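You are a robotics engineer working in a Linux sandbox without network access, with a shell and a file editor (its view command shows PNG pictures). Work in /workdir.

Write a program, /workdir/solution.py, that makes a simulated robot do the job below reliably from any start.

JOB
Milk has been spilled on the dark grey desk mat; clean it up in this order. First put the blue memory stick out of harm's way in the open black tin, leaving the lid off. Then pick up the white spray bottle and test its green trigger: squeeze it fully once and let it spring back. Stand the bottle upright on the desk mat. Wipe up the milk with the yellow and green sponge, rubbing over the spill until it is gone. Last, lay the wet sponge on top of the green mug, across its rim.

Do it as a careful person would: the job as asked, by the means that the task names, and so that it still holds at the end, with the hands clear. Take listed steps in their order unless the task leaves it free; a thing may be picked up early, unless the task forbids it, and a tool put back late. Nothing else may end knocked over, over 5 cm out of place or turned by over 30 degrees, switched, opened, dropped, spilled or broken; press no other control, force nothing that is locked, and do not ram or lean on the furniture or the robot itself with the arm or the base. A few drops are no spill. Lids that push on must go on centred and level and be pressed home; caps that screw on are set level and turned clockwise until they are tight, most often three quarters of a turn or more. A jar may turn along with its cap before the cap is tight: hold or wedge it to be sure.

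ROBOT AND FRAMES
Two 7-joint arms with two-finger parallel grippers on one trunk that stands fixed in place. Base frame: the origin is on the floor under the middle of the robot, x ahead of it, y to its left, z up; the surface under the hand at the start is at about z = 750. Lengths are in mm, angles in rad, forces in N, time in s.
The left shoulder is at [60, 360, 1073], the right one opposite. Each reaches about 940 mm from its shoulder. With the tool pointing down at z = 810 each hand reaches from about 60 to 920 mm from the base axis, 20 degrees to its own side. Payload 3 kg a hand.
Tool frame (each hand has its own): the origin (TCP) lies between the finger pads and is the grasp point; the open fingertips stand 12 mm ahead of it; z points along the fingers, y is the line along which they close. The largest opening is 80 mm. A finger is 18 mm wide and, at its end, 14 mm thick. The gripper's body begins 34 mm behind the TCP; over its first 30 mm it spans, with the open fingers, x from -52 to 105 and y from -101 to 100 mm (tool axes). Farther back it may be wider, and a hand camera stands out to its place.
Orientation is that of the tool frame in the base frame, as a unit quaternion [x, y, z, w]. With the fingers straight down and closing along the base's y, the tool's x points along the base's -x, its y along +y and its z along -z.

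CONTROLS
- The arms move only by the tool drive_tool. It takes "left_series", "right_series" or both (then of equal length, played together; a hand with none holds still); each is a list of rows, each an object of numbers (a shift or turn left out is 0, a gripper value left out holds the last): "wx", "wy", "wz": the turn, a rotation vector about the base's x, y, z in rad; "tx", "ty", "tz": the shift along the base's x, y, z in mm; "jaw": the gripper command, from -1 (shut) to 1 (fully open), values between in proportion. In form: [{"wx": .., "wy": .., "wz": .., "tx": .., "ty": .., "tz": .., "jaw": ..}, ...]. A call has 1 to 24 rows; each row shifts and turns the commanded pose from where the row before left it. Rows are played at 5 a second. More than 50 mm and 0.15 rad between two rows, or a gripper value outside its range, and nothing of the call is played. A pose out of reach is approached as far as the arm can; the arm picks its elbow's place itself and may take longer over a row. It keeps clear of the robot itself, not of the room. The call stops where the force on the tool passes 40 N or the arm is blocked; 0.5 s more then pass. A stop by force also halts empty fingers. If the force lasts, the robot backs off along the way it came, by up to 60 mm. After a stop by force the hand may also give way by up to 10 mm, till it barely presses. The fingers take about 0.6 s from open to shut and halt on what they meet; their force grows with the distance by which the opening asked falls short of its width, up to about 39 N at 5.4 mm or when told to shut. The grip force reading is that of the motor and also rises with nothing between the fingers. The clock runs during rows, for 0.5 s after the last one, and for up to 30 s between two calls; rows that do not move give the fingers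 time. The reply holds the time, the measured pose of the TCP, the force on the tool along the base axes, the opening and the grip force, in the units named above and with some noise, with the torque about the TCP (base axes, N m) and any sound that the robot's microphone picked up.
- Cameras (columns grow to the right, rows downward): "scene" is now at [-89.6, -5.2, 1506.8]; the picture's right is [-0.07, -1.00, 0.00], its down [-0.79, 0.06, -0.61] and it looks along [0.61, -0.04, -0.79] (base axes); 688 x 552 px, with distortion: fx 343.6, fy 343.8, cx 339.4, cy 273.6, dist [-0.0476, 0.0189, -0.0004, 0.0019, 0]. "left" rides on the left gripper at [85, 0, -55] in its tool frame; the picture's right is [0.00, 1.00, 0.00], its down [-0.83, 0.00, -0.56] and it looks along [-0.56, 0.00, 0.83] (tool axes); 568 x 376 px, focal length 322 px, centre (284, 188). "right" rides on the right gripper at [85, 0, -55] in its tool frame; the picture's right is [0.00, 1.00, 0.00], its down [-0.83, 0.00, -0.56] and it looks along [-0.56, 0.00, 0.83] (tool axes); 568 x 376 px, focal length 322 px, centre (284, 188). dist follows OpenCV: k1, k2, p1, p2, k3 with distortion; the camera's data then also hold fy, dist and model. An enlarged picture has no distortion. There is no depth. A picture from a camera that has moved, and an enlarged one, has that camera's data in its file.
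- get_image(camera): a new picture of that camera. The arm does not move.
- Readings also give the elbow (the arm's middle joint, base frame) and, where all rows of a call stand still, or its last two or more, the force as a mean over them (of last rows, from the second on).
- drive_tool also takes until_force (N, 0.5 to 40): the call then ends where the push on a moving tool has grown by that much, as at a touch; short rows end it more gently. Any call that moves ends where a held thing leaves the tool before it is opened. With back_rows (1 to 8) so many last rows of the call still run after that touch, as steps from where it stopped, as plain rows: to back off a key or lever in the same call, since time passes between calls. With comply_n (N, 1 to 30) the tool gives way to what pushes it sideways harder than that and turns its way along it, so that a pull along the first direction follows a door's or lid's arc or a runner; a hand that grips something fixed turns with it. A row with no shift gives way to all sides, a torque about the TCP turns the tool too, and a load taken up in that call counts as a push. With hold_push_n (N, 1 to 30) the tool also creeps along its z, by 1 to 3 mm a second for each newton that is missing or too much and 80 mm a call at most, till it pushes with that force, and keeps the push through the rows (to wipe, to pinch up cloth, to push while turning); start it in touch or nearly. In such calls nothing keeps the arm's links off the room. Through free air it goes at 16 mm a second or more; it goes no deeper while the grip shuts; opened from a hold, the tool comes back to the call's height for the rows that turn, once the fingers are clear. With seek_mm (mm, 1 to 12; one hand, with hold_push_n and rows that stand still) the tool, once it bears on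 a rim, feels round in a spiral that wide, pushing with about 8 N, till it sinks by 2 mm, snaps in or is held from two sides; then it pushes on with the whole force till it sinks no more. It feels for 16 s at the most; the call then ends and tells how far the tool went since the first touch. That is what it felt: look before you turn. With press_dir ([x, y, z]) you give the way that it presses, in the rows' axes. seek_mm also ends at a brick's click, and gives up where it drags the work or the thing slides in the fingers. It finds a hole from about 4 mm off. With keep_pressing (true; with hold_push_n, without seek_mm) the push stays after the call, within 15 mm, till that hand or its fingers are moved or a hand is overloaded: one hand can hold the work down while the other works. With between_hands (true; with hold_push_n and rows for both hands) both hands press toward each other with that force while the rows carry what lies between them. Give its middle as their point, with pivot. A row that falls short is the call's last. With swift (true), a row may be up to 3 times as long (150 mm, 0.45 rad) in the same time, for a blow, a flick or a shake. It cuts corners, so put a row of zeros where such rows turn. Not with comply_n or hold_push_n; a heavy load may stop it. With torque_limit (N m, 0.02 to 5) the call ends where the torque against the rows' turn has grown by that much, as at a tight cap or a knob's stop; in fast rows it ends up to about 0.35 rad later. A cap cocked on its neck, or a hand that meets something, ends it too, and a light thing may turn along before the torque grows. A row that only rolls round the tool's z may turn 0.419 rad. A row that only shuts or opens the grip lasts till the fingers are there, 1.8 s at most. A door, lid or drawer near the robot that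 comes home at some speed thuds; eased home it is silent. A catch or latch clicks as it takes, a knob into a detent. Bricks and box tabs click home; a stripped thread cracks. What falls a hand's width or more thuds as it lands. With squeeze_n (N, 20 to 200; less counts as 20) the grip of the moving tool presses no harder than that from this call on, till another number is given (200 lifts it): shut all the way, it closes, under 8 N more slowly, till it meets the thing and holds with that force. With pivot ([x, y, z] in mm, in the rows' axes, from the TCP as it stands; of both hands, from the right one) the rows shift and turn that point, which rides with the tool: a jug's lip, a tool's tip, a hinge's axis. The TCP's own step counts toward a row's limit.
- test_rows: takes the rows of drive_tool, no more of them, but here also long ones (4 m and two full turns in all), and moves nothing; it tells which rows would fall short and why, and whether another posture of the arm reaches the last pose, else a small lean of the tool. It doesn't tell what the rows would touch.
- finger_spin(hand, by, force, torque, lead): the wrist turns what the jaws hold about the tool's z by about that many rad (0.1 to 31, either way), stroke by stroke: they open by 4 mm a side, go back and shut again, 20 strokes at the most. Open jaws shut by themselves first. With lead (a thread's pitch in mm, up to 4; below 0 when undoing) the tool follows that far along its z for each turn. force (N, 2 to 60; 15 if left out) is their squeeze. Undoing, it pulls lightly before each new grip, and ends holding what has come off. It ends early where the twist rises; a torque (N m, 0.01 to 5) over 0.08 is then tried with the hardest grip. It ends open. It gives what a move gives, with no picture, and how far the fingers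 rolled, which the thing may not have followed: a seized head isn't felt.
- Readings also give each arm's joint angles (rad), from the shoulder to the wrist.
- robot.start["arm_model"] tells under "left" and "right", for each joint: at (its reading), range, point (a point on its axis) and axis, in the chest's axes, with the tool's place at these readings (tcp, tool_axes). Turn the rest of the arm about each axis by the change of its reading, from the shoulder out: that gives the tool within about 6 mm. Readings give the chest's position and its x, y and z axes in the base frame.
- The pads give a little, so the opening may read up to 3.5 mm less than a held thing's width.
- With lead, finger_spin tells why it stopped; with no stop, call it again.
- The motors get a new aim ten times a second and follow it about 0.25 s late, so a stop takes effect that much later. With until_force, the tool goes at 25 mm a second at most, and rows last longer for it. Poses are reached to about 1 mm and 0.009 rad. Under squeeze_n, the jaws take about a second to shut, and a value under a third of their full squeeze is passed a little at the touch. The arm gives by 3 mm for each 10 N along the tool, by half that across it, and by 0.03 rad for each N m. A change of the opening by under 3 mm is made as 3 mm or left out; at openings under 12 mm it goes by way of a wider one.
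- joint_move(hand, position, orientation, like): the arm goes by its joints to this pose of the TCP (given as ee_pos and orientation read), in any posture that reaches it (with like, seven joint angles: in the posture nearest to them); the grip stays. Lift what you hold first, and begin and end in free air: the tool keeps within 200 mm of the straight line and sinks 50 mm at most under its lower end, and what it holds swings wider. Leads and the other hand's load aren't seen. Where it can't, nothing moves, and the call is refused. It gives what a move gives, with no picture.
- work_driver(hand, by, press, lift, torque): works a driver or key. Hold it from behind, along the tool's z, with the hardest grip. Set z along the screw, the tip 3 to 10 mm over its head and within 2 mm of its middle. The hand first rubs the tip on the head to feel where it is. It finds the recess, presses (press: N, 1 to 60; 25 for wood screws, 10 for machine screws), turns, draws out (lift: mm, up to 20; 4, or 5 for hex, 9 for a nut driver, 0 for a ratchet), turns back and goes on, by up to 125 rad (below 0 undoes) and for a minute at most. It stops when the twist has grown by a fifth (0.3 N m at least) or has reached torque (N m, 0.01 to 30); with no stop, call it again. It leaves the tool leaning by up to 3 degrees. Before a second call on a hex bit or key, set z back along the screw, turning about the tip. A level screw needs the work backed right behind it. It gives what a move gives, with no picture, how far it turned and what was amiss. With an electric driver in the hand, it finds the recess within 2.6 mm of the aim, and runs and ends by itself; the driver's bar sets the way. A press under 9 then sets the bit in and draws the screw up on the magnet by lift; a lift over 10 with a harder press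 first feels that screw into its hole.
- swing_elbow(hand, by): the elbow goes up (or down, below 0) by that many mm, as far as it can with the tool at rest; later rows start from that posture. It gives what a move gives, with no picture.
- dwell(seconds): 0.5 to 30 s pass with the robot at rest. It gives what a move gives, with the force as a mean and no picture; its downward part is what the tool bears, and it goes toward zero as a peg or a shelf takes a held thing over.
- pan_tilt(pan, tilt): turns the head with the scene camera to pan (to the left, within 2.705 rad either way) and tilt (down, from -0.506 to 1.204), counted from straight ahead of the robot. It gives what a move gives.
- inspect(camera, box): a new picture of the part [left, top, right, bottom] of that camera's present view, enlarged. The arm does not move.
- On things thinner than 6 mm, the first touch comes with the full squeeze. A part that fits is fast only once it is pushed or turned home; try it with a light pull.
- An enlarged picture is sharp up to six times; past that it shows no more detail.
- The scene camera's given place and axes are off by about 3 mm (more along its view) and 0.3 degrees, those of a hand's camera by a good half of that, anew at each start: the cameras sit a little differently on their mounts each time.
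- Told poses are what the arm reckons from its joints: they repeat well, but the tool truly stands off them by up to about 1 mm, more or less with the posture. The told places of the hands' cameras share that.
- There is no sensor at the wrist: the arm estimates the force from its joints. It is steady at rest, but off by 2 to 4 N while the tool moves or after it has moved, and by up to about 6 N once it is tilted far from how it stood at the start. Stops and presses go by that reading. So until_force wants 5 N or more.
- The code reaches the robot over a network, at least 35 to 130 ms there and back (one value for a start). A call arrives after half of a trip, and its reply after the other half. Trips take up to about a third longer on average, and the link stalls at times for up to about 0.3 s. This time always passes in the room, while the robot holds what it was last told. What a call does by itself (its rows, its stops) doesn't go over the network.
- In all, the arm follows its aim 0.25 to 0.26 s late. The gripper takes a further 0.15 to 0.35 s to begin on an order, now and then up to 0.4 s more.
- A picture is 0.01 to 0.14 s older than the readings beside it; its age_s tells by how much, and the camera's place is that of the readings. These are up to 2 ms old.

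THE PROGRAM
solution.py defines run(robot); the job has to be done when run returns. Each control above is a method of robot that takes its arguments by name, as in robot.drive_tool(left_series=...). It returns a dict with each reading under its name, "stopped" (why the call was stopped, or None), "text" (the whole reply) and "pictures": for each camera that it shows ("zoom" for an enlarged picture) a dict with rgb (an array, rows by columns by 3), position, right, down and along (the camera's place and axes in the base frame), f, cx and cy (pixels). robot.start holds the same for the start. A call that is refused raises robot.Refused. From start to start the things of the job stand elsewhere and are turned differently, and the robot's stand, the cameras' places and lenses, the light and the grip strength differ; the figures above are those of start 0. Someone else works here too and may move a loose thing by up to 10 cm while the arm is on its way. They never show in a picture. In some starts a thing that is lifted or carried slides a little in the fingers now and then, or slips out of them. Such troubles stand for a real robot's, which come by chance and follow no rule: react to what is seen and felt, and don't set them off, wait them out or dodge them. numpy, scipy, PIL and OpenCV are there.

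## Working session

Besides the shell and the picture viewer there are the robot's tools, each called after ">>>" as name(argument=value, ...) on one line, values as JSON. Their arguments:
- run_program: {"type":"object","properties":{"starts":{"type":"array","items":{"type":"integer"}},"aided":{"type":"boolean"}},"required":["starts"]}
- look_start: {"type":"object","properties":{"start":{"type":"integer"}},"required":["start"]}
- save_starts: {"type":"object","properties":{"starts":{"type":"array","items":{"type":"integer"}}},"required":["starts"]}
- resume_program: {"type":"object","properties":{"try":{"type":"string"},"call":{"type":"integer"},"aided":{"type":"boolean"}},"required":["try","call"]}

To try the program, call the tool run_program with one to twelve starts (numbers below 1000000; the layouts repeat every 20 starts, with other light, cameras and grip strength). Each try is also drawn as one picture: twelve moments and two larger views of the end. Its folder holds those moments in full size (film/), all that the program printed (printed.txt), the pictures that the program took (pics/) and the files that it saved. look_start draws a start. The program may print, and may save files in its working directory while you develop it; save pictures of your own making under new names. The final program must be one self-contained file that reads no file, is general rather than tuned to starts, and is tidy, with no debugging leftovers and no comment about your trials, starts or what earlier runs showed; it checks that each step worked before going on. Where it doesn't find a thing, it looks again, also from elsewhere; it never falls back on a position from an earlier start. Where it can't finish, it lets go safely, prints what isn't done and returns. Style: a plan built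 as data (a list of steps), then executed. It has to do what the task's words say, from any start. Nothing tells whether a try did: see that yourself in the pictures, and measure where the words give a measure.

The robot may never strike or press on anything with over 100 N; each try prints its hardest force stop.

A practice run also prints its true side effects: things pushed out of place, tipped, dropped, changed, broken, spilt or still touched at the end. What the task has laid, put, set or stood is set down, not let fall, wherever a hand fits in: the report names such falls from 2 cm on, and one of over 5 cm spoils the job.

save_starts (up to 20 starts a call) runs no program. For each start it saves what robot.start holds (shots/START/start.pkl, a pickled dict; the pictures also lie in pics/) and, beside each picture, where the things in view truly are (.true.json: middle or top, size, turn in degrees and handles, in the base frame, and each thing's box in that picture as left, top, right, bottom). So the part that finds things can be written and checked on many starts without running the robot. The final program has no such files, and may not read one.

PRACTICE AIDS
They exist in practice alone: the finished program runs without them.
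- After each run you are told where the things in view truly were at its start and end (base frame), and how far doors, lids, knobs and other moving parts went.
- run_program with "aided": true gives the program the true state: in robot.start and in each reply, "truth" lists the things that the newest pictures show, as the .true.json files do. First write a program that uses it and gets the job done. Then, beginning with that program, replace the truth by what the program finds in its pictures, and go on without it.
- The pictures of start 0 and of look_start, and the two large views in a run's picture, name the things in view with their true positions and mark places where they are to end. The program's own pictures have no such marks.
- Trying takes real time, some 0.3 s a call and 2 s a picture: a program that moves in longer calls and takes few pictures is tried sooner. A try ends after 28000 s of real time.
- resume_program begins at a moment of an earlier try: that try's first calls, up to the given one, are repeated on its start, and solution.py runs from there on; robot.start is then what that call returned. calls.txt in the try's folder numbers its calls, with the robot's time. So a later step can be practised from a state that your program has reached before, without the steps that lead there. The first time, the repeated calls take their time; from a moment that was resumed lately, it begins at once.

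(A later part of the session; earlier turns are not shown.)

```bash
cd /workdir; ls runs/003_start0 runs/003_start0/*/; cut -c1-700 runs/003_start0/printed.txt; cat runs/003_start0/calls.txt
```

```text
runs/003_start0:
calls.txt
film
film.png
pics
printed.txt
solution.py

runs/003_start0/film/:
00_0s.png
01_0s.png
02_0s.png
03_2s.png
04_2s.png
05_2s.png
06_2s.png
07_2s.png
08_2s.png
09_2s.png
10_2s.png
11_2s.png

runs/003_start0/pics/:
000_left.json
000_left.png
000_right.json
000_right.png
000_scene.json
000_scene.png
002_scene.json
002_scene.png
003_zoom.json
003_zoom.png
004_zoom.json
004_zoom.png
005_zoom.json
005_zoom.png
006_zoom.json
006_zoom.png
007_zoom.json
007_zoom.png
008_zoom.json
008_zoom.png
<class 'list'> ['memory stick', 'tin', 'spray bottle', 'spray bottle trigger', 'desk mat', 'sponge', 'mug', 'tablet', 'curved monitor', 'battery pack', 'number pad one key', 'right arrow key', 'number pad zero key', 'number pad two key', 'number pad four key', 'down arrow key']
clock: 1.5
left_ee_pos: [603.6, -39.7, 1098.8]
left_orientation: [0.0, 1.0, 0.0, 0.0]
left_force: [0.1, -0.1, 0.0]
left_ft_torque: [0.01, 0.02, 0.0]
left_gripper_width: 80.0
left_grasp_force: 0.0
left_joint angles: [0.529, 0.387, 0.131, 1.471, -0.052, 1.286, 0.665]
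left_elbow: [223.2, 252.0, 1334.9]
right_ee_pos: [192.5, -758.3, 1047.5]
right_orientation: [0.0, 1.0, 0.0, 0.0]
right_force: [0.0, 0.0, 0.0]
right_ft_torque: [0.0, 0.0, 0.0]
right_gripper_width: 80.0
right_grasp_force: 0.0
right_joint angles: [-1.016, -0.368, -0.225, 2.515, -0.096, 0.99, -1.173]
right_elbow: [24.0, -337.0, 1397.0]
chest position: [-0.0, -0.1, 1072.9]
chest axes: [[1.0, 0.0, 0.0], [0.0, 1.0, 0.0], [0.0, 0.0, 1.0]]
head pan, tilt: [-0.7, 0.75] ['stopped', 'text', 'clock', 'left_ee_pos', 'left_orientation', 'left_force', 'left_ft_torque', 'left_gripper_width', 'left_grasp_force', 'left_joint angles', 'left_elbow', 'right_ee_pos', 'right_orientation', 'right_force', 'right_ft_torque', 'right_gripper_width', 'right_grasp_force', 'right_joint angles', 'right_elbow', 'chest position', 'chest axes', 'head pan, tilt', 'truth', 'pictures'] []
taken
spray bottle {'position': array([-100.6,  -53.4, 1519.9]), 'right': array([-0.6444, -0.7646,  0.    ]), 'down': array([-0.5216,  0.4396, -0.7313]), 'along': array([ 0.5592, -0.4713, -0.6821]), 'f': 1374.5, 'cx': 435.2, 'cy': 320.6, 'age_s': 0.029, 'rgb': (548, 688, 3)}
spray bottle trigger {'position': array([-100.6,  -53.4, 1519.9]), 'right': array([-0.6445, -0.7646,  0.    ]), 'down': array([-0.5216,  0.4396, -0.7313]), 'along': array([ 0.5592, -0.4713, -0.6821]), 'f': 3344.4, 'cx': 631.8, 'cy': 709.2, 'age_s': 0.042, 'rgb': (548, 688, 3)}
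memory stick {'position': array([-100.6,  -53.4, 1519.9]), 'right': array([-0.6445, -0.7646,  0.    ]), 'down': array([-0.5216,  0.4396, -0.7313]), 'along': array([ 0.5592, -0.4713, -0.6821]), 'f': 2063.0, 'cx': 304.5, 'cy': 479.1, 'age_s': 0.022, 'rgb': (548, 688, 3)}
mug {'position': array([-100.6,  -53.4, 1519.9]), 'right': array([-0.6445, -0.7646,  0.    ]), 'down': array([-0.5216,  0.4396, -0.7313]), 'along': array([ 0.5592, -0.4713, -0.6821]), 'f': 2057.3, 'cx': 660.4, 'cy': 358.7, 'age_s': 0.035, 'rgb': (548, 688, 3)}
sponge {'position': array([-100.6,  -53.4, 1519.9]), 'right': array([-0.6445, -0.7646,  0.    ]), 'down': array([-0.5216,  0.4396, -0.7313]), 'along': array([ 0.5592, -0.4713, -0.6821]), 'f': 1549.8, 'cx': 711.7, 'cy': 180.5, 'age_s': 0.015, 'rgb': (548, 688, 3)}
tin {'position': array([-100.6,  -53.4, 1519.9]), 'right': array([-0.6445, -0.7646,  0.    ]), 'down': array([-0.5216,  0.4396, -0.7313]), 'along': array([ 0.5592, -0.4713, -0.6821]), 'f': 2063.0, 'cx': 202.1, 'cy': 232.2, 'age_s': 0.042, 'rgb': (548, 688, 3)}
6.00 times; it has an f, cx and cy of its own
{'stopped': None, 'text': 'every row is in reach', 'every row is in reach': '', 'truth': [{'name': 'memory stick', 'centre': [648.0, -717.0, 754.0], 'size': [18.0, 8.0, 56.0], 'yaw': 165.0, 'tilt': 90, 'foot_top_z': [750.0, 758.0]}, {'name': 'tin', 'centre': [450.0, -616.0, 758.0], 'size': [94.0, 59.0, 17.0], 'yaw': -18.0, 'tilt': 0, 'foot_top_z': [750.0, 767.0]}, {'name': 'spray bottle', 'centre': [493.0, -474.0, 885.0], 'size': [111.0, 58.0, 270.0], 'yaw': 167.0, 'tilt': 0, 'foot_top_z': [750.0, 1020.0]}, {'name': 'spray bottle trigger', 'centre': [529.0, -482.0, 975.0], 'handles': [[536.0, -483.0, 970.0]], 'moves': 'turns', 'axis': [0.22, 0.98, 0.0], 'pivot': [525.0, -481.0, 998.0], 'now'
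1 1.5 s pan_tilt
2 1.6 s get_image
3 1.6 s inspect
4 1.7 s inspect
5 1.8 s inspect
6 1.9 s inspect
7 2.0 s inspect
8 2.0 s inspect
9 2.1 s test_rows
```

```bash
cd /workdir; cat > m.py <<'E'
import sys,cv2,numpy as np
# usage: m.py out cols scale files...
out,cols,sc=sys.argv[1],int(sys.argv[2]),float(sys.argv[3])
ims=[cv2.imread(f) for f in sys.argv[4:]]
ims=[cv2.resize(i,None,fx=sc,fy=sc,interpolation=cv2.INTER_AREA if sc<1 else cv2.INTER_CUBIC) for i in ims]
for i,f in zip(ims,sys.argv[4:]):
    t='/'.join(f.split('/')[-3:]).replace('/pics','').replace('.png','')
    cv2.putText(i,t,(3,12),0,0.4,(0,255,255),1)
H=max(i.shape[0] for i in ims);W=max(i.shape[1] for i in ims)
rows=(len(ims)+cols-1)//cols
M=np.zeros((rows*H,cols*W,3),np.uint8)
for k,i in enumerate(ims):
    M[k//cols*H:k//cols*H+i.shape[0],k%cols*W:k%cols*W+i.shape[1]]=i
cv2.imwrite(out,M)
E
python3 m.py viz/a.png 3 0.9 runs/003_start0/pics/00[3-8]_zoom.png
```

```text
(no output)
```

View /workdir/viz/a.png

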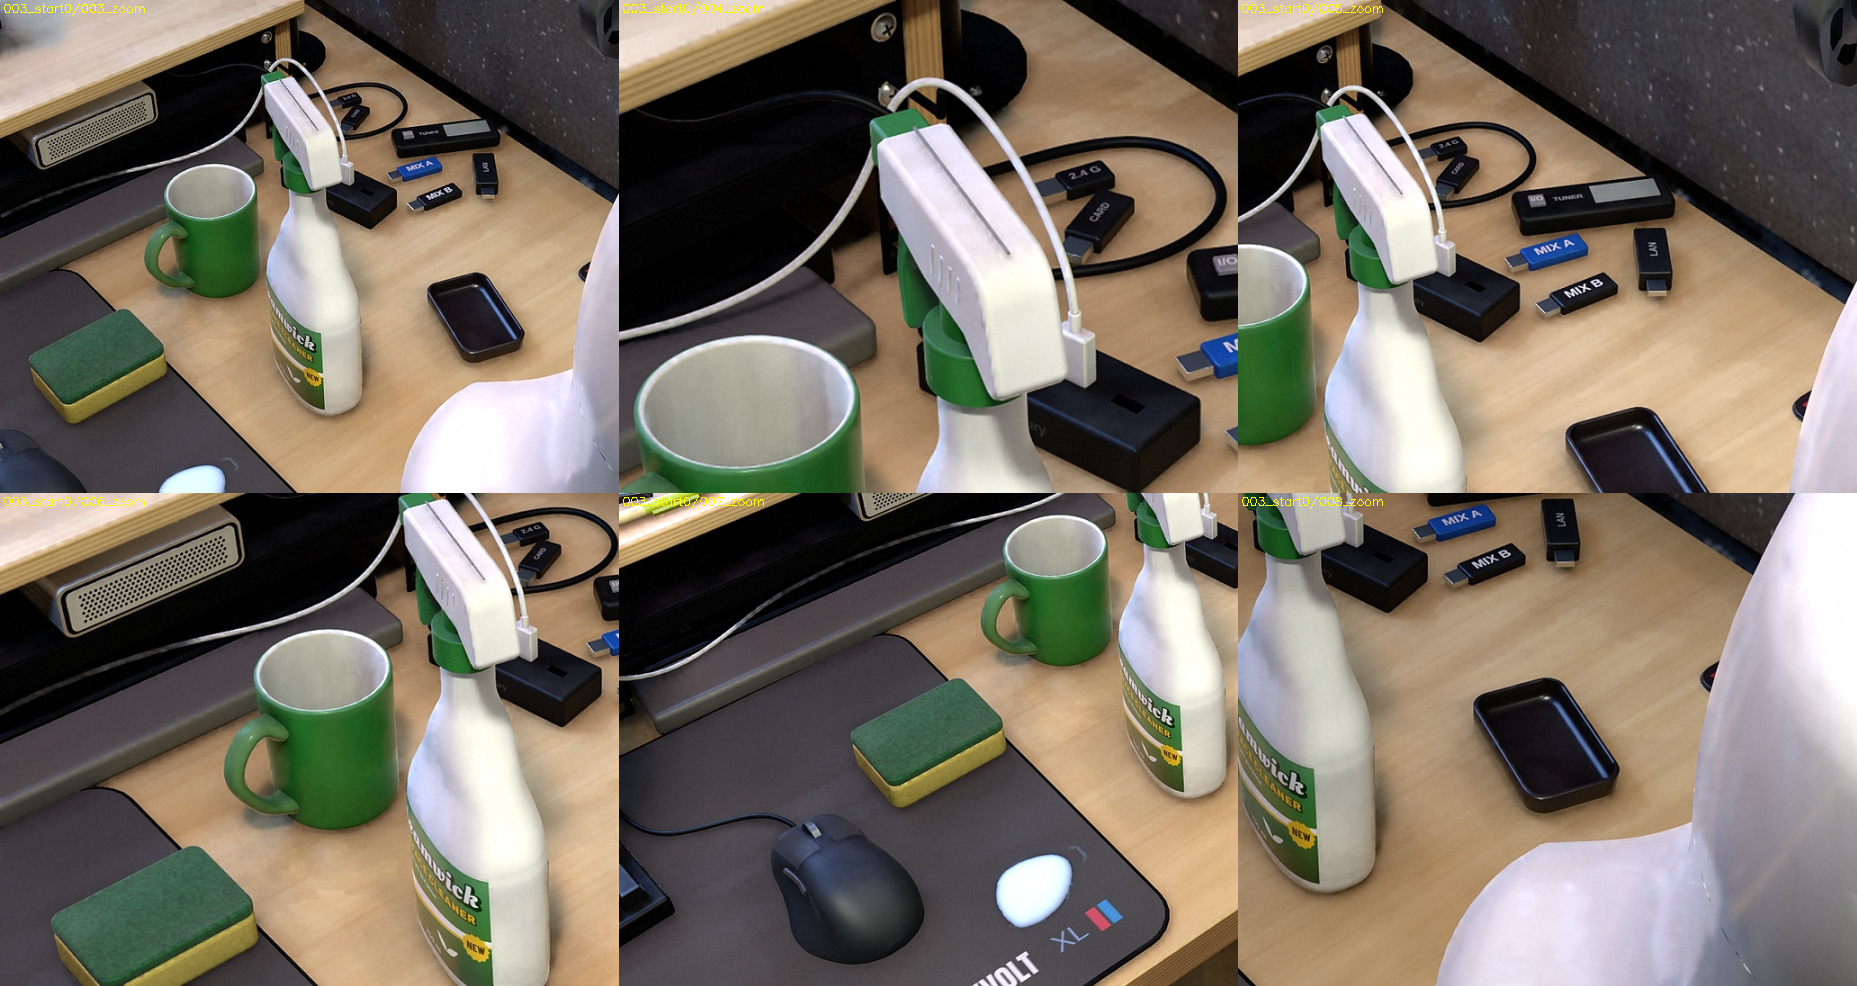

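View /workdir/runs/003_start0/film.png

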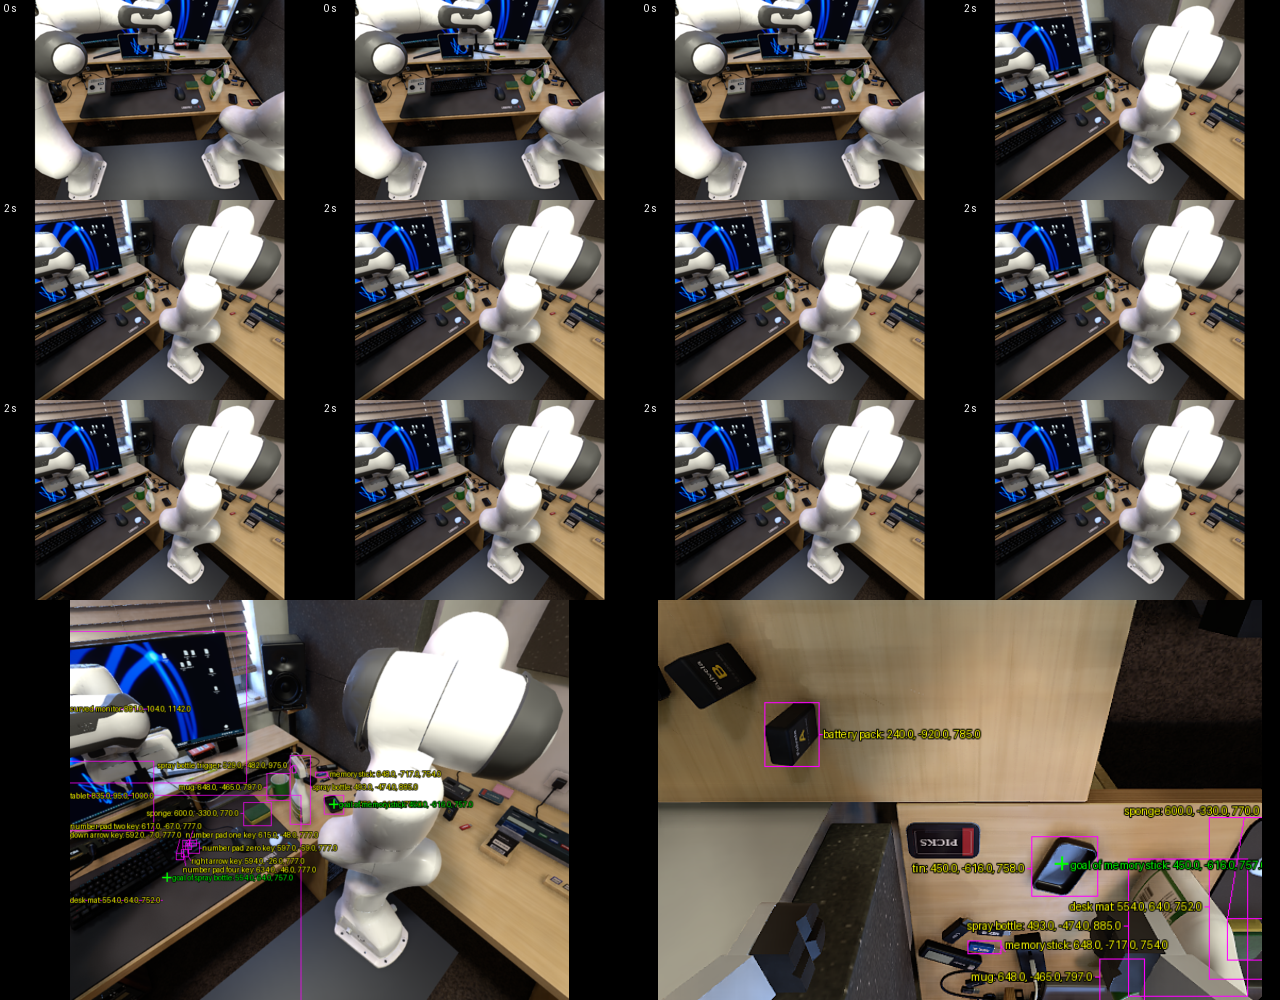

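```bash
cd /workdir; cat > kin.py <<'E'
import numpy as np
from scipy.spatial.transform import Rotation as Rot
DH=[(0,0,0),(0,0,-np.pi/2),(0,316,np.pi/2),(82.5,0,np.pi/2),(-82.5,384,-np.pi/2),(0,0,np.pi/2),(88,0,np.pi/2)]
SIGN={'right':np.array([1,1,1,-1,1,-1,1.]),'left':np.array([-1,1,-1,-1,-1,-1,-1.])}
def frames(hand,q,off7=None):
    th=SIGN[hand]*np.array(q); th[5]+=np.pi
    T=np.eye(4); T[:3,3]=[60,360 if hand=='left' else -360,1072.9]
    out=[]
    for (a,d,al),t in zip(DH,th):
        ca,sa,c,s=np.cos(al),np.sin(al),np.cos(t),np.sin(t)
        T=T@np.array([[c,-s,0,a],[s*ca,c*ca,-sa,-d*sa],[s*sa,c*sa,ca,d*ca],[0,0,0,1]])
        out.append(T)
    return out
if __name__=='__main__':
    import pickle
    np.set_printoptions(precision=3,suppress=True)
    for s in (0,3,7):
        d=pickle.load(open(f'shots/{s}/start.pkl','rb'))
        for h in ('left','right'):
            F=frames(h,d[h+'_joint angles'])
            T=np.eye(4);T[:3,:3]=Rot.from_quat(d[h+'_orientation']).as_matrix();T[:3,3]=d[h+'_ee_pos']
            print(h,F[3][:3,3],d[h+'_elbow'],d['arm_model'][h]['range'][6]);print((np.linalg.inv(F[6])@T)[:3])
E
python3 kin.py
python3 m.py viz/a.png 3 1 shots/{2,3,5,7,9,13}/pics/000_right.png
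```

```text
left [ 222.913  252.283 1334.661] [223.2, 252.0, 1334.9] [-3.64774, 2.07694]
[[ -1.      0.     -0.001   0.306]
 [ -0.     -1.     -0.     -0.455]
 [ -0.001  -0.      1.    207.498]]
right [  23.998 -336.848 1396.675] [24.0, -337.0, 1397.0] [-3.64774, 2.07694]
[[ -1.     -0.      0.      0.044]
 [  0.     -1.      0.002   0.272]
 [  0.      0.002   1.    206.331]]
left [ 104.357  305.166 1391.785] [104.0, 305.1, 1392.0] [-3.64774, 2.07694]
[[ -1.      0.001  -0.     -0.676]
 [ -0.001  -1.      0.      0.632]
 [ -0.      0.      1.    207.3  ]]
right [ -42.455 -308.437 1378.688] [-43.0, -307.9, 1379.0] [-3.64774, 2.07694]
[[ -1.      0.001   0.001  -0.108]
 [ -0.001  -1.     -0.      0.115]
 [  0.001  -0.      1.    206.953]]
left [  61.529  345.85  1399.182] [61.1, 345.8, 1399.0] [-3.64774, 2.07694]
[[ -1.      0.      0.002   0.117]
 [ -0.     -1.      0.002   0.237]
 [  0.002   0.002   1.    205.987]]
right [  36.537 -350.465 1398.508] [36.1, -349.8, 1399.1] [-3.64774, 2.07694]
[[ -1.     -0.      0.     -0.143]
 [  0.     -1.      0.001  -0.516]
 [  0.      0.001   1.    206.989]]
```

View /workdir/viz/a.png

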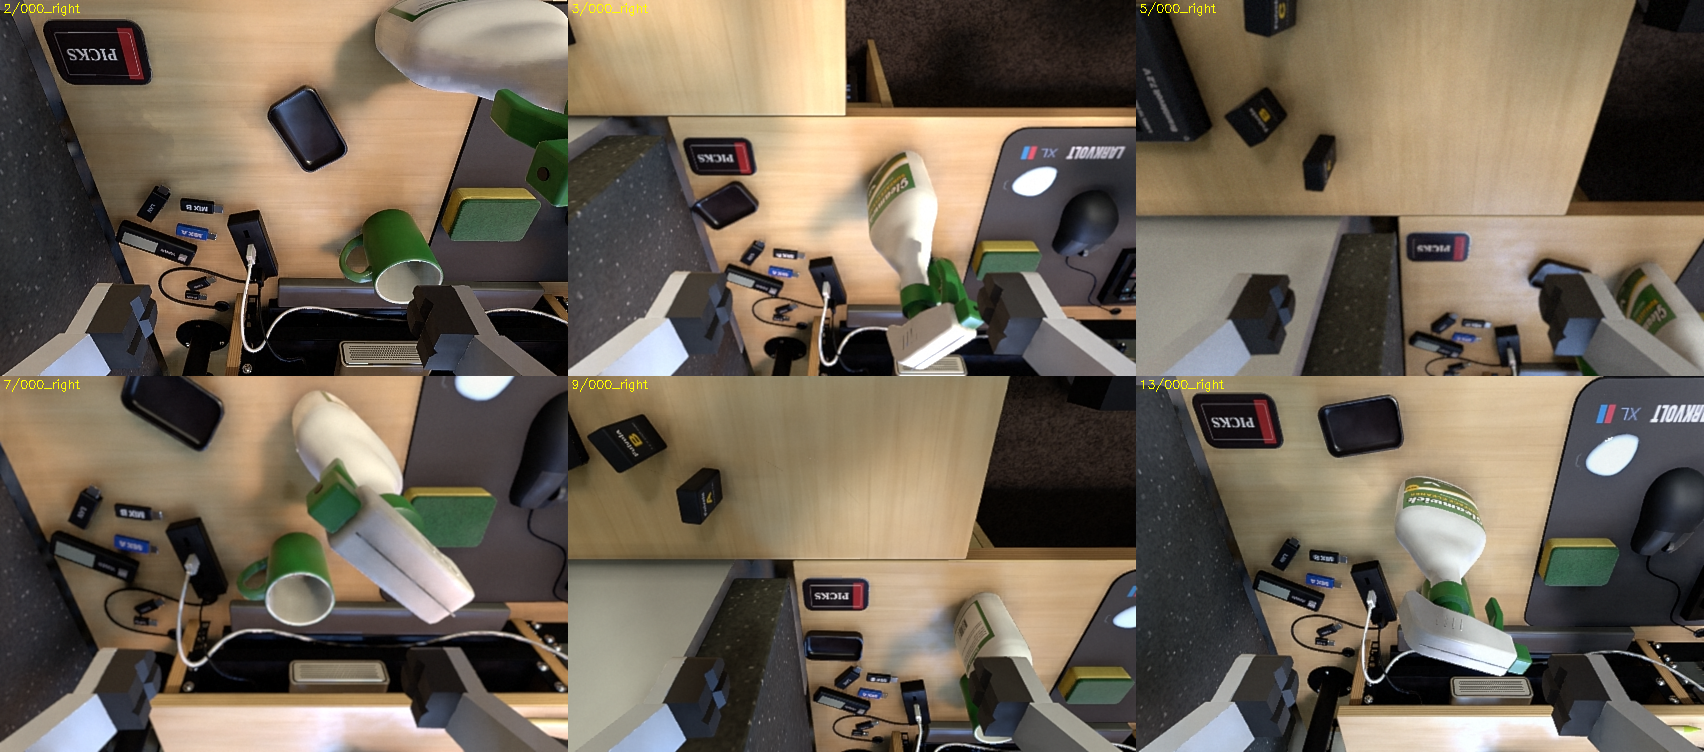

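```bash
cd /workdir; cat > dev.py <<'E'
import numpy as np, pickle
from scipy.spatial.transform import Rotation as Rot
np.set_printoptions(precision=3,suppress=True,linewidth=160)
def unit(v):
    v=np.array(v,float); return v/np.linalg.norm(v)
def axes(z,x):
    z=unit(z); x=unit(np.array(x,float)-np.dot(x,z)*z); return np.column_stack([x,np.cross(z,x),z])
def down(yaw):
    return axes([0,0,-1],[np.cos(yaw),np.sin(yaw),0])
def proj(p,X):
    d=np.array(X,float)-p['position']
    z=d@p['along']
    return np.stack([p['cx']+p['f']*(d@p['right'])/z, p['cy']+p['f']*(d@p['down'])/z],-1)
class B:
    def __init__(s,robot):
        s.r=robot; s.last=robot.start; s.n=0
    def call(s,name,**k):
        r=getattr(s.r,name)(**k)
        if 'clock' in r: s.last=r
        return r
    def pose(s,h):
        return np.array(s.last[h+'_ee_pos']),Rot.from_quat(s.last[h+'_orientation']).as_matrix()
    def show(s,h,tag=''):
        l=s.last
        print(tag,h,'t',l['clock'],l[h+'_ee_pos'],l[h+'_orientation'],'F',l[h+'_force'],'T',l[h+'_ft_torque'],'w',l[h+'_gripper_width'],l[h+'_grasp_force'],'q',l[h+'_joint angles'],'el',l[h+'_elbow'],l['stopped'])
    def move(s,h,p=None,R=None,step=40,rstep=0.12,jaw=None,**k):
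        p0,R0=s.pose(h)
        d=np.zeros(3) if p is None else np.array(p,float)-p0
        w=np.zeros(3) if R is None else Rot.from_matrix(R@R0.T).as_rotvec()
        n=int(max(1,np.ceil(np.linalg.norm(d)/step),np.ceil(np.linalg.norm(w)/rstep)))
        row=dict(zip(('tx','ty','tz','wx','wy','wz'),map(float,np.r_[d,w]/n)))
        if jaw is not None: row['jaw']=jaw
        while n>0:
            r=s.call('drive_tool',**{h+'_series':[row]*min(n,24)},**k); n-=24
            if r['stopped']: break
        s.show(h,'move')
        return r
    def jaw(s,h,w,n=1,**k):
        r=s.call('drive_tool',**{h+'_series':[{'jaw':w/40-1}]*n},**k); s.show(h,'jaw'); return r
    def truth(s):
        T={}
        for t in s.last['truth']: T.setdefault(t['name'],t)
        return T
    def pic(s,c):
        return s.call('get_image',camera=c)['pictures'][c]
    def zoom(s,c,box):
        return s.call('inspect',camera=c,box=[int(b) for b in box])['pictures']['zoom']
E
cat > solution.py <<'E'
import sys,os
sys.path.insert(0,'/workdir')
from dev import *
def run(robot):
    print(os.getcwd())
    b=B(robot)
    b.call('pan_tilt',pan=-0.6,tilt=0.55)
    b.pic('scene')
    r=b.move('right',[250,-700,1130])
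    print(r['text'],list(r['pictures']))
    b.move('right',[450,-680,1130]); b.pic('right'); b.pic('scene')
    b.move('right',[600,-680,1130]); b.pic('right'); b.pic('scene')
    b.move('right',[500,-650,1130],axes([1,0,-1],[-1,0,-1])); b.pic('right'); b.pic('scene')
    b.move('right',[500,-500,1130],axes([1,-0.6,-.5],[-1,0,-1])); b.pic('right'); b.pic('scene')
    b.move('right',[350,-650,1130],down(np.pi)); b.pic('right')
    b.move('left',[480,0,1100],axes([0,-1,-.6],[0,0,-1])); b.pic('left'); b.pic('scene')
    b.move('left',[500,-200,1050],axes([0,-1,-.6],[0,0,-1])); b.pic('left'); b.pic('scene')
    b.move('left',[540,-300,980],axes([-.2,-1,-.6],[0,0,-1])); b.pic('left'); b.pic('scene')
E
```

```text
(no output)
```

>>> run_program(starts=[0])

```text
start 0: the program ran to its end; ended at 22 s after 26 calls; force stops 0; side effects: desk sponge was laid on the spill, not wiped over it; picture: runs/004_start0/film.png
truly, at the start (base frame, mm): memory stick middle [648.0, -717.0, 754.0], turned 165.0 degrees; tin middle [450.0, -616.0, 758.0], turned -18.0 degrees; spray bottle middle [493.0, -474.0, 885.0], turned 167.0 degrees; spray bottle trigger middle [529.0, -482.0, 975.0], turned to -0.0 degrees (shut 0.0, open 20.0); desk mat middle [554.0, 64.0, 752.0], turned -90.0 degrees; sponge middle [600.0, -330.0, 770.0]; mug middle [648.0, -465.0, 797.0], turned 97.0 degrees; tablet middle [835.0, 95.0, 1000.0], turned -90.0 degrees; curved monitor middle [881.0, 104.0, 1142.0], turned -90.0 degrees; battery pack middle [240.0, -920.0, 785.0], turned 173.0 degrees; number pad one key middle [615.0, -48.0, 777.0], slid to -0.0 (shut 0.0, open 4.0); right arrow key middle [594.0, -26.0, 777.0], slid to -0.0 (shut 0.0, open 4.0); number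 pad zero key middle [597.0, -59.0, 777.0], slid to -0.0 (shut 0.0, open 4.0); number pad two key middle [617.0, -67.0, 777.0], slid to -0.0 (shut 0.0, open 4.0); number pad four key middle [634.0, -46.0, 777.0], slid to -0.0 (shut 0.0, open 4.0); down arrow key middle [592.0, -7.0, 777.0], slid to -0.0 (shut 0.0, open 4.0)
truly, at the end (base frame, mm): memory stick middle [648.0, -717.0, 754.0], turned 165.0 degrees; tin middle [450.0, -616.0, 758.0], turned -18.0 degrees; spray bottle middle [493.0, -474.0, 885.0], turned 167.0 degrees; spray bottle trigger middle [529.0, -482.0, 975.0], turned to -0.0 degrees (shut 0.0, open 20.0); desk mat middle [554.0, 64.0, 752.0], turned -90.0 degrees; sponge middle [600.0, -330.0, 770.0]; mug middle [648.0, -465.0, 797.0], turned 97.0 degrees; right mouse button middle [562.0, -235.0, 779.0], slid to -0.0 (shut 0.0, open 1.0); mouse wheel middle [562.0, -221.0, 782.0], turned to -0.0 degrees (shut 0.0, open 360.0); left mouse button middle [561.0, -207.0, 781.0], slid to -0.0 (shut 0.0, open 1.0); computer mouse middle [526.0, -217.0, 774.0], turned -88.0 degrees; pen middle [796.0, -223.0, 912.0], turned -2.0 degrees; tablet cord middle [777.0, -359.0, 832.0]; number pad enter key middle [611.0, -106.0, 777.0], slid to -0.0 (shut 0.0, open 4.0); number pad full stop key middle [600.0, -88.0, 777.0], slid to -0.0 (shut 0.0, open 4.0); number pad plus key middle [649.0, -102.0, 778.0], slid to -0.0 (shut 0.0, open 4.0)
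truly, parts that move: spray bottle trigger turns from 0 (shut) to 20 (open) degrees: -0 at the start, -0 to -0 on the way, -0 at the end; number pad one key slides from 0 (shut) to 4 (open) mm: -0 at the start, -0 to -0 on the way, -0 at the end; right arrow key slides from 0 (shut) to 4 (open) mm: -0 at the start, -0 to -0 on the way, -0 at the end; number pad zero key slides from 0 (shut) to 4 (open) mm: -0 at the start, -0 to -0 on the way, -0 at the end; number pad two key slides from 0 (shut) to 4 (open) mm: -0 at the start, -0 to -0 on the way, -0 at the end; number pad four key slides from 0 (shut) to 4 (open) mm: -0 at the start, -0 to -0 on the way, -0 at the end; down arrow key slides from 0 (shut) to 4 (open) mm: -0 at the start, -0 to -0 on the way, -0 at the end; up arrow key slides from 0 (shut) to 4 (open) mm: -0 at the start, -0 to -0 on the way, -0 at the end
93.0, 1387.1] None
clock: 2.7
left_ee_pos: [603.6, -40.1, 1098.6]
left_orientation: [0.0, 1.0, 0.001, 0.0]
left_force: [0.2, -0.8, 0.5]
left_ft_torque: [-0.03, 0.04, 0.03]
left_gripper_width: 80.0
left_grasp_force: 0.2
left_joint angles: [0.529, 0.387, 0.131, 1.471, -0.052, 1.286, 0.665]
left_elbow: [223.2, 252.0, 1334.9]
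right_ee_pos: [250.3, -700.4, 1129.4]
right_orientation: [0.0, 1.0, -0.001, -0.001]
right_force: [-1.3, 0.0, -0.7]
right_ft_torque: [0.06, -0.07, -0.02]
right_gripper_width: 80.0
right_grasp_force: 0.1
right_joint angles: [-0.941, -0.531, -0.103, 2.44, -0.058, 1.23, -1.009]
right_elbow: [-0.0, -293.0, 1387.1]
right joints allow a turn about the tool's z of: [4.189, -3.491]
chest position: [-0.0, -0.4, 1072.9]
chest axes: [[1.0, 0.0, -0.0001], [0.0, 1.0, 0.0003], [0.0001, -0.0003, 1.0]]
head pan, tilt: [-0.6, 0.55] []
move right t 4.5 [449.9, -679.8, 1130.5] [0.0, 1.0, 0.0, -0.002] F [-1.1, -2.3, 0.1] T [0.26, -0.07, -0.01] w 80.0 0.1 q [-0.773, -0.168, 0.08, 2.103, 0.012, 1.206, -0.696] el [85.1, -374.9, 1398.1] None
move right t 6.0 [599.7, -680.0, 1129.9] [0.0, 1.0, 0.0, -0.002] F [0.1, -1.0, -1.2] T [0.11, -0.06, 0.07] w 80.0 0.1 q [-0.667, 0.218, 0.147, 1.634, -0.035, 1.295, -0.513] el [184.0, -442.0, 1364.0] None
move right t 8.1 [501.0, -649.5, 1130.3] [-0.003, 0.924, 0.001, 0.383] F [-0.9, -0.5, -3.5] T [0.04, -0.42, 0.05] w 80.0 0.0 q [-0.665, -0.321, 0.035, 2.452, 0.977, 0.545, -1.377] el [45.0, -345.1, 1399.0] None
move right t 10.5 [500.2, -500.5, 1129.4] [0.066, 0.831, -0.246, 0.494] F [-1.2, -0.5, -4.8] T [-0.18, -0.33, 0.21] w 80.0 0.0 q [-1.145, -0.737, 1.002, 2.543, 2.587, 0.056, -2.325] el [49.0, -167.9, 1336.9] None
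move right t 14.1 [349.5, -649.3, 1131.0] [-0.001, 1.0, 0.0, 0.002] F [0.2, -0.7, 0.4] T [0.18, 0.01, -0.11] w 80.0 0.0 q [-1.524, -0.586, 0.621, 2.374, 0.346, 1.279, -1.093] el [101.9, -239.2, 1373.2] None
move left t 18.1 [480.2, 0.5, 1100.6] [0.617, 0.614, -0.346, 0.35] F [1.2, 3.1, -0.6] T [-0.02, 0.09, 0.0] w 80.0 0.1 q [0.44, -0.148, 0.089, 2.351, 1.372, 0.864, -1.983] el [87.9, 339.1, 1398.0] None
move left t 20.2 [500.2, -200.2, 1050.0] [0.614, 0.617, -0.35, 0.345] F [1.4, 4.7, -0.7] T [-0.19, 0.11, -0.07] w 80.0 0.1 q [0.616, 0.332, 0.253, 1.888, 1.447, 0.552, -1.916] el [194.0, 240.0, 1346.2] None
move left t 21.9 [540.5, -299.7, 979.9] [0.671, 0.55, -0.385, 0.316] F [-0.2, 4.7, 0.0] T [-0.09, 0.07, 0.18] w 80.0 0.2 q [0.679, 0.771, 0.234, 1.391, 1.211, 0.691, -1.847] el [264.1, 171.0, 1244.0] None
```

```bash
cd /workdir; head -2 runs/004_start0/printed.txt; ls runs/004_start0/pics/*.png; python3 m.py viz/a.png 3 1 $(ls runs/004_start0/pics/*_right.png runs/004_start0/pics/*_left.png| grep -v 000_); python3 m.py viz/b.png 3 0.9 $(ls runs/004_start0/pics/*_scene.png| grep -v 000_)
```

```text
/workdir/runs/004_start0
move right t 2.7 [250.3, -700.4, 1129.4] [0.0, 1.0, -0.001, -0.001] F [-1.3, 0.0, -0.7] T [0.06, -0.07, -0.02] w 80.0 0.1 q [-0.941, -0.531, -0.103, 2.44, -0.058, 1.23, -1.009] el [-0.0, -293.0, 1387.1] None
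runs/004_start0/pics/000_left.png
runs/004_start0/pics/000_right.png
runs/004_start0/pics/000_scene.png
runs/004_start0/pics/002_scene.png
runs/004_start0/pics/005_right.png
runs/004_start0/pics/006_scene.png
runs/004_start0/pics/008_right.png
runs/004_start0/pics/009_scene.png
runs/004_start0/pics/011_right.png
runs/004_start0/pics/012_scene.png
runs/004_start0/pics/014_right.png
runs/004_start0/pics/015_scene.png
runs/004_start0/pics/017_right.png
runs/004_start0/pics/020_left.png
runs/004_start0/pics/021_scene.png
runs/004_start0/pics/023_left.png
runs/004_start0/pics/024_scene.png
runs/004_start0/pics/026_left.png
runs/004_start0/pics/027_scene.png
```

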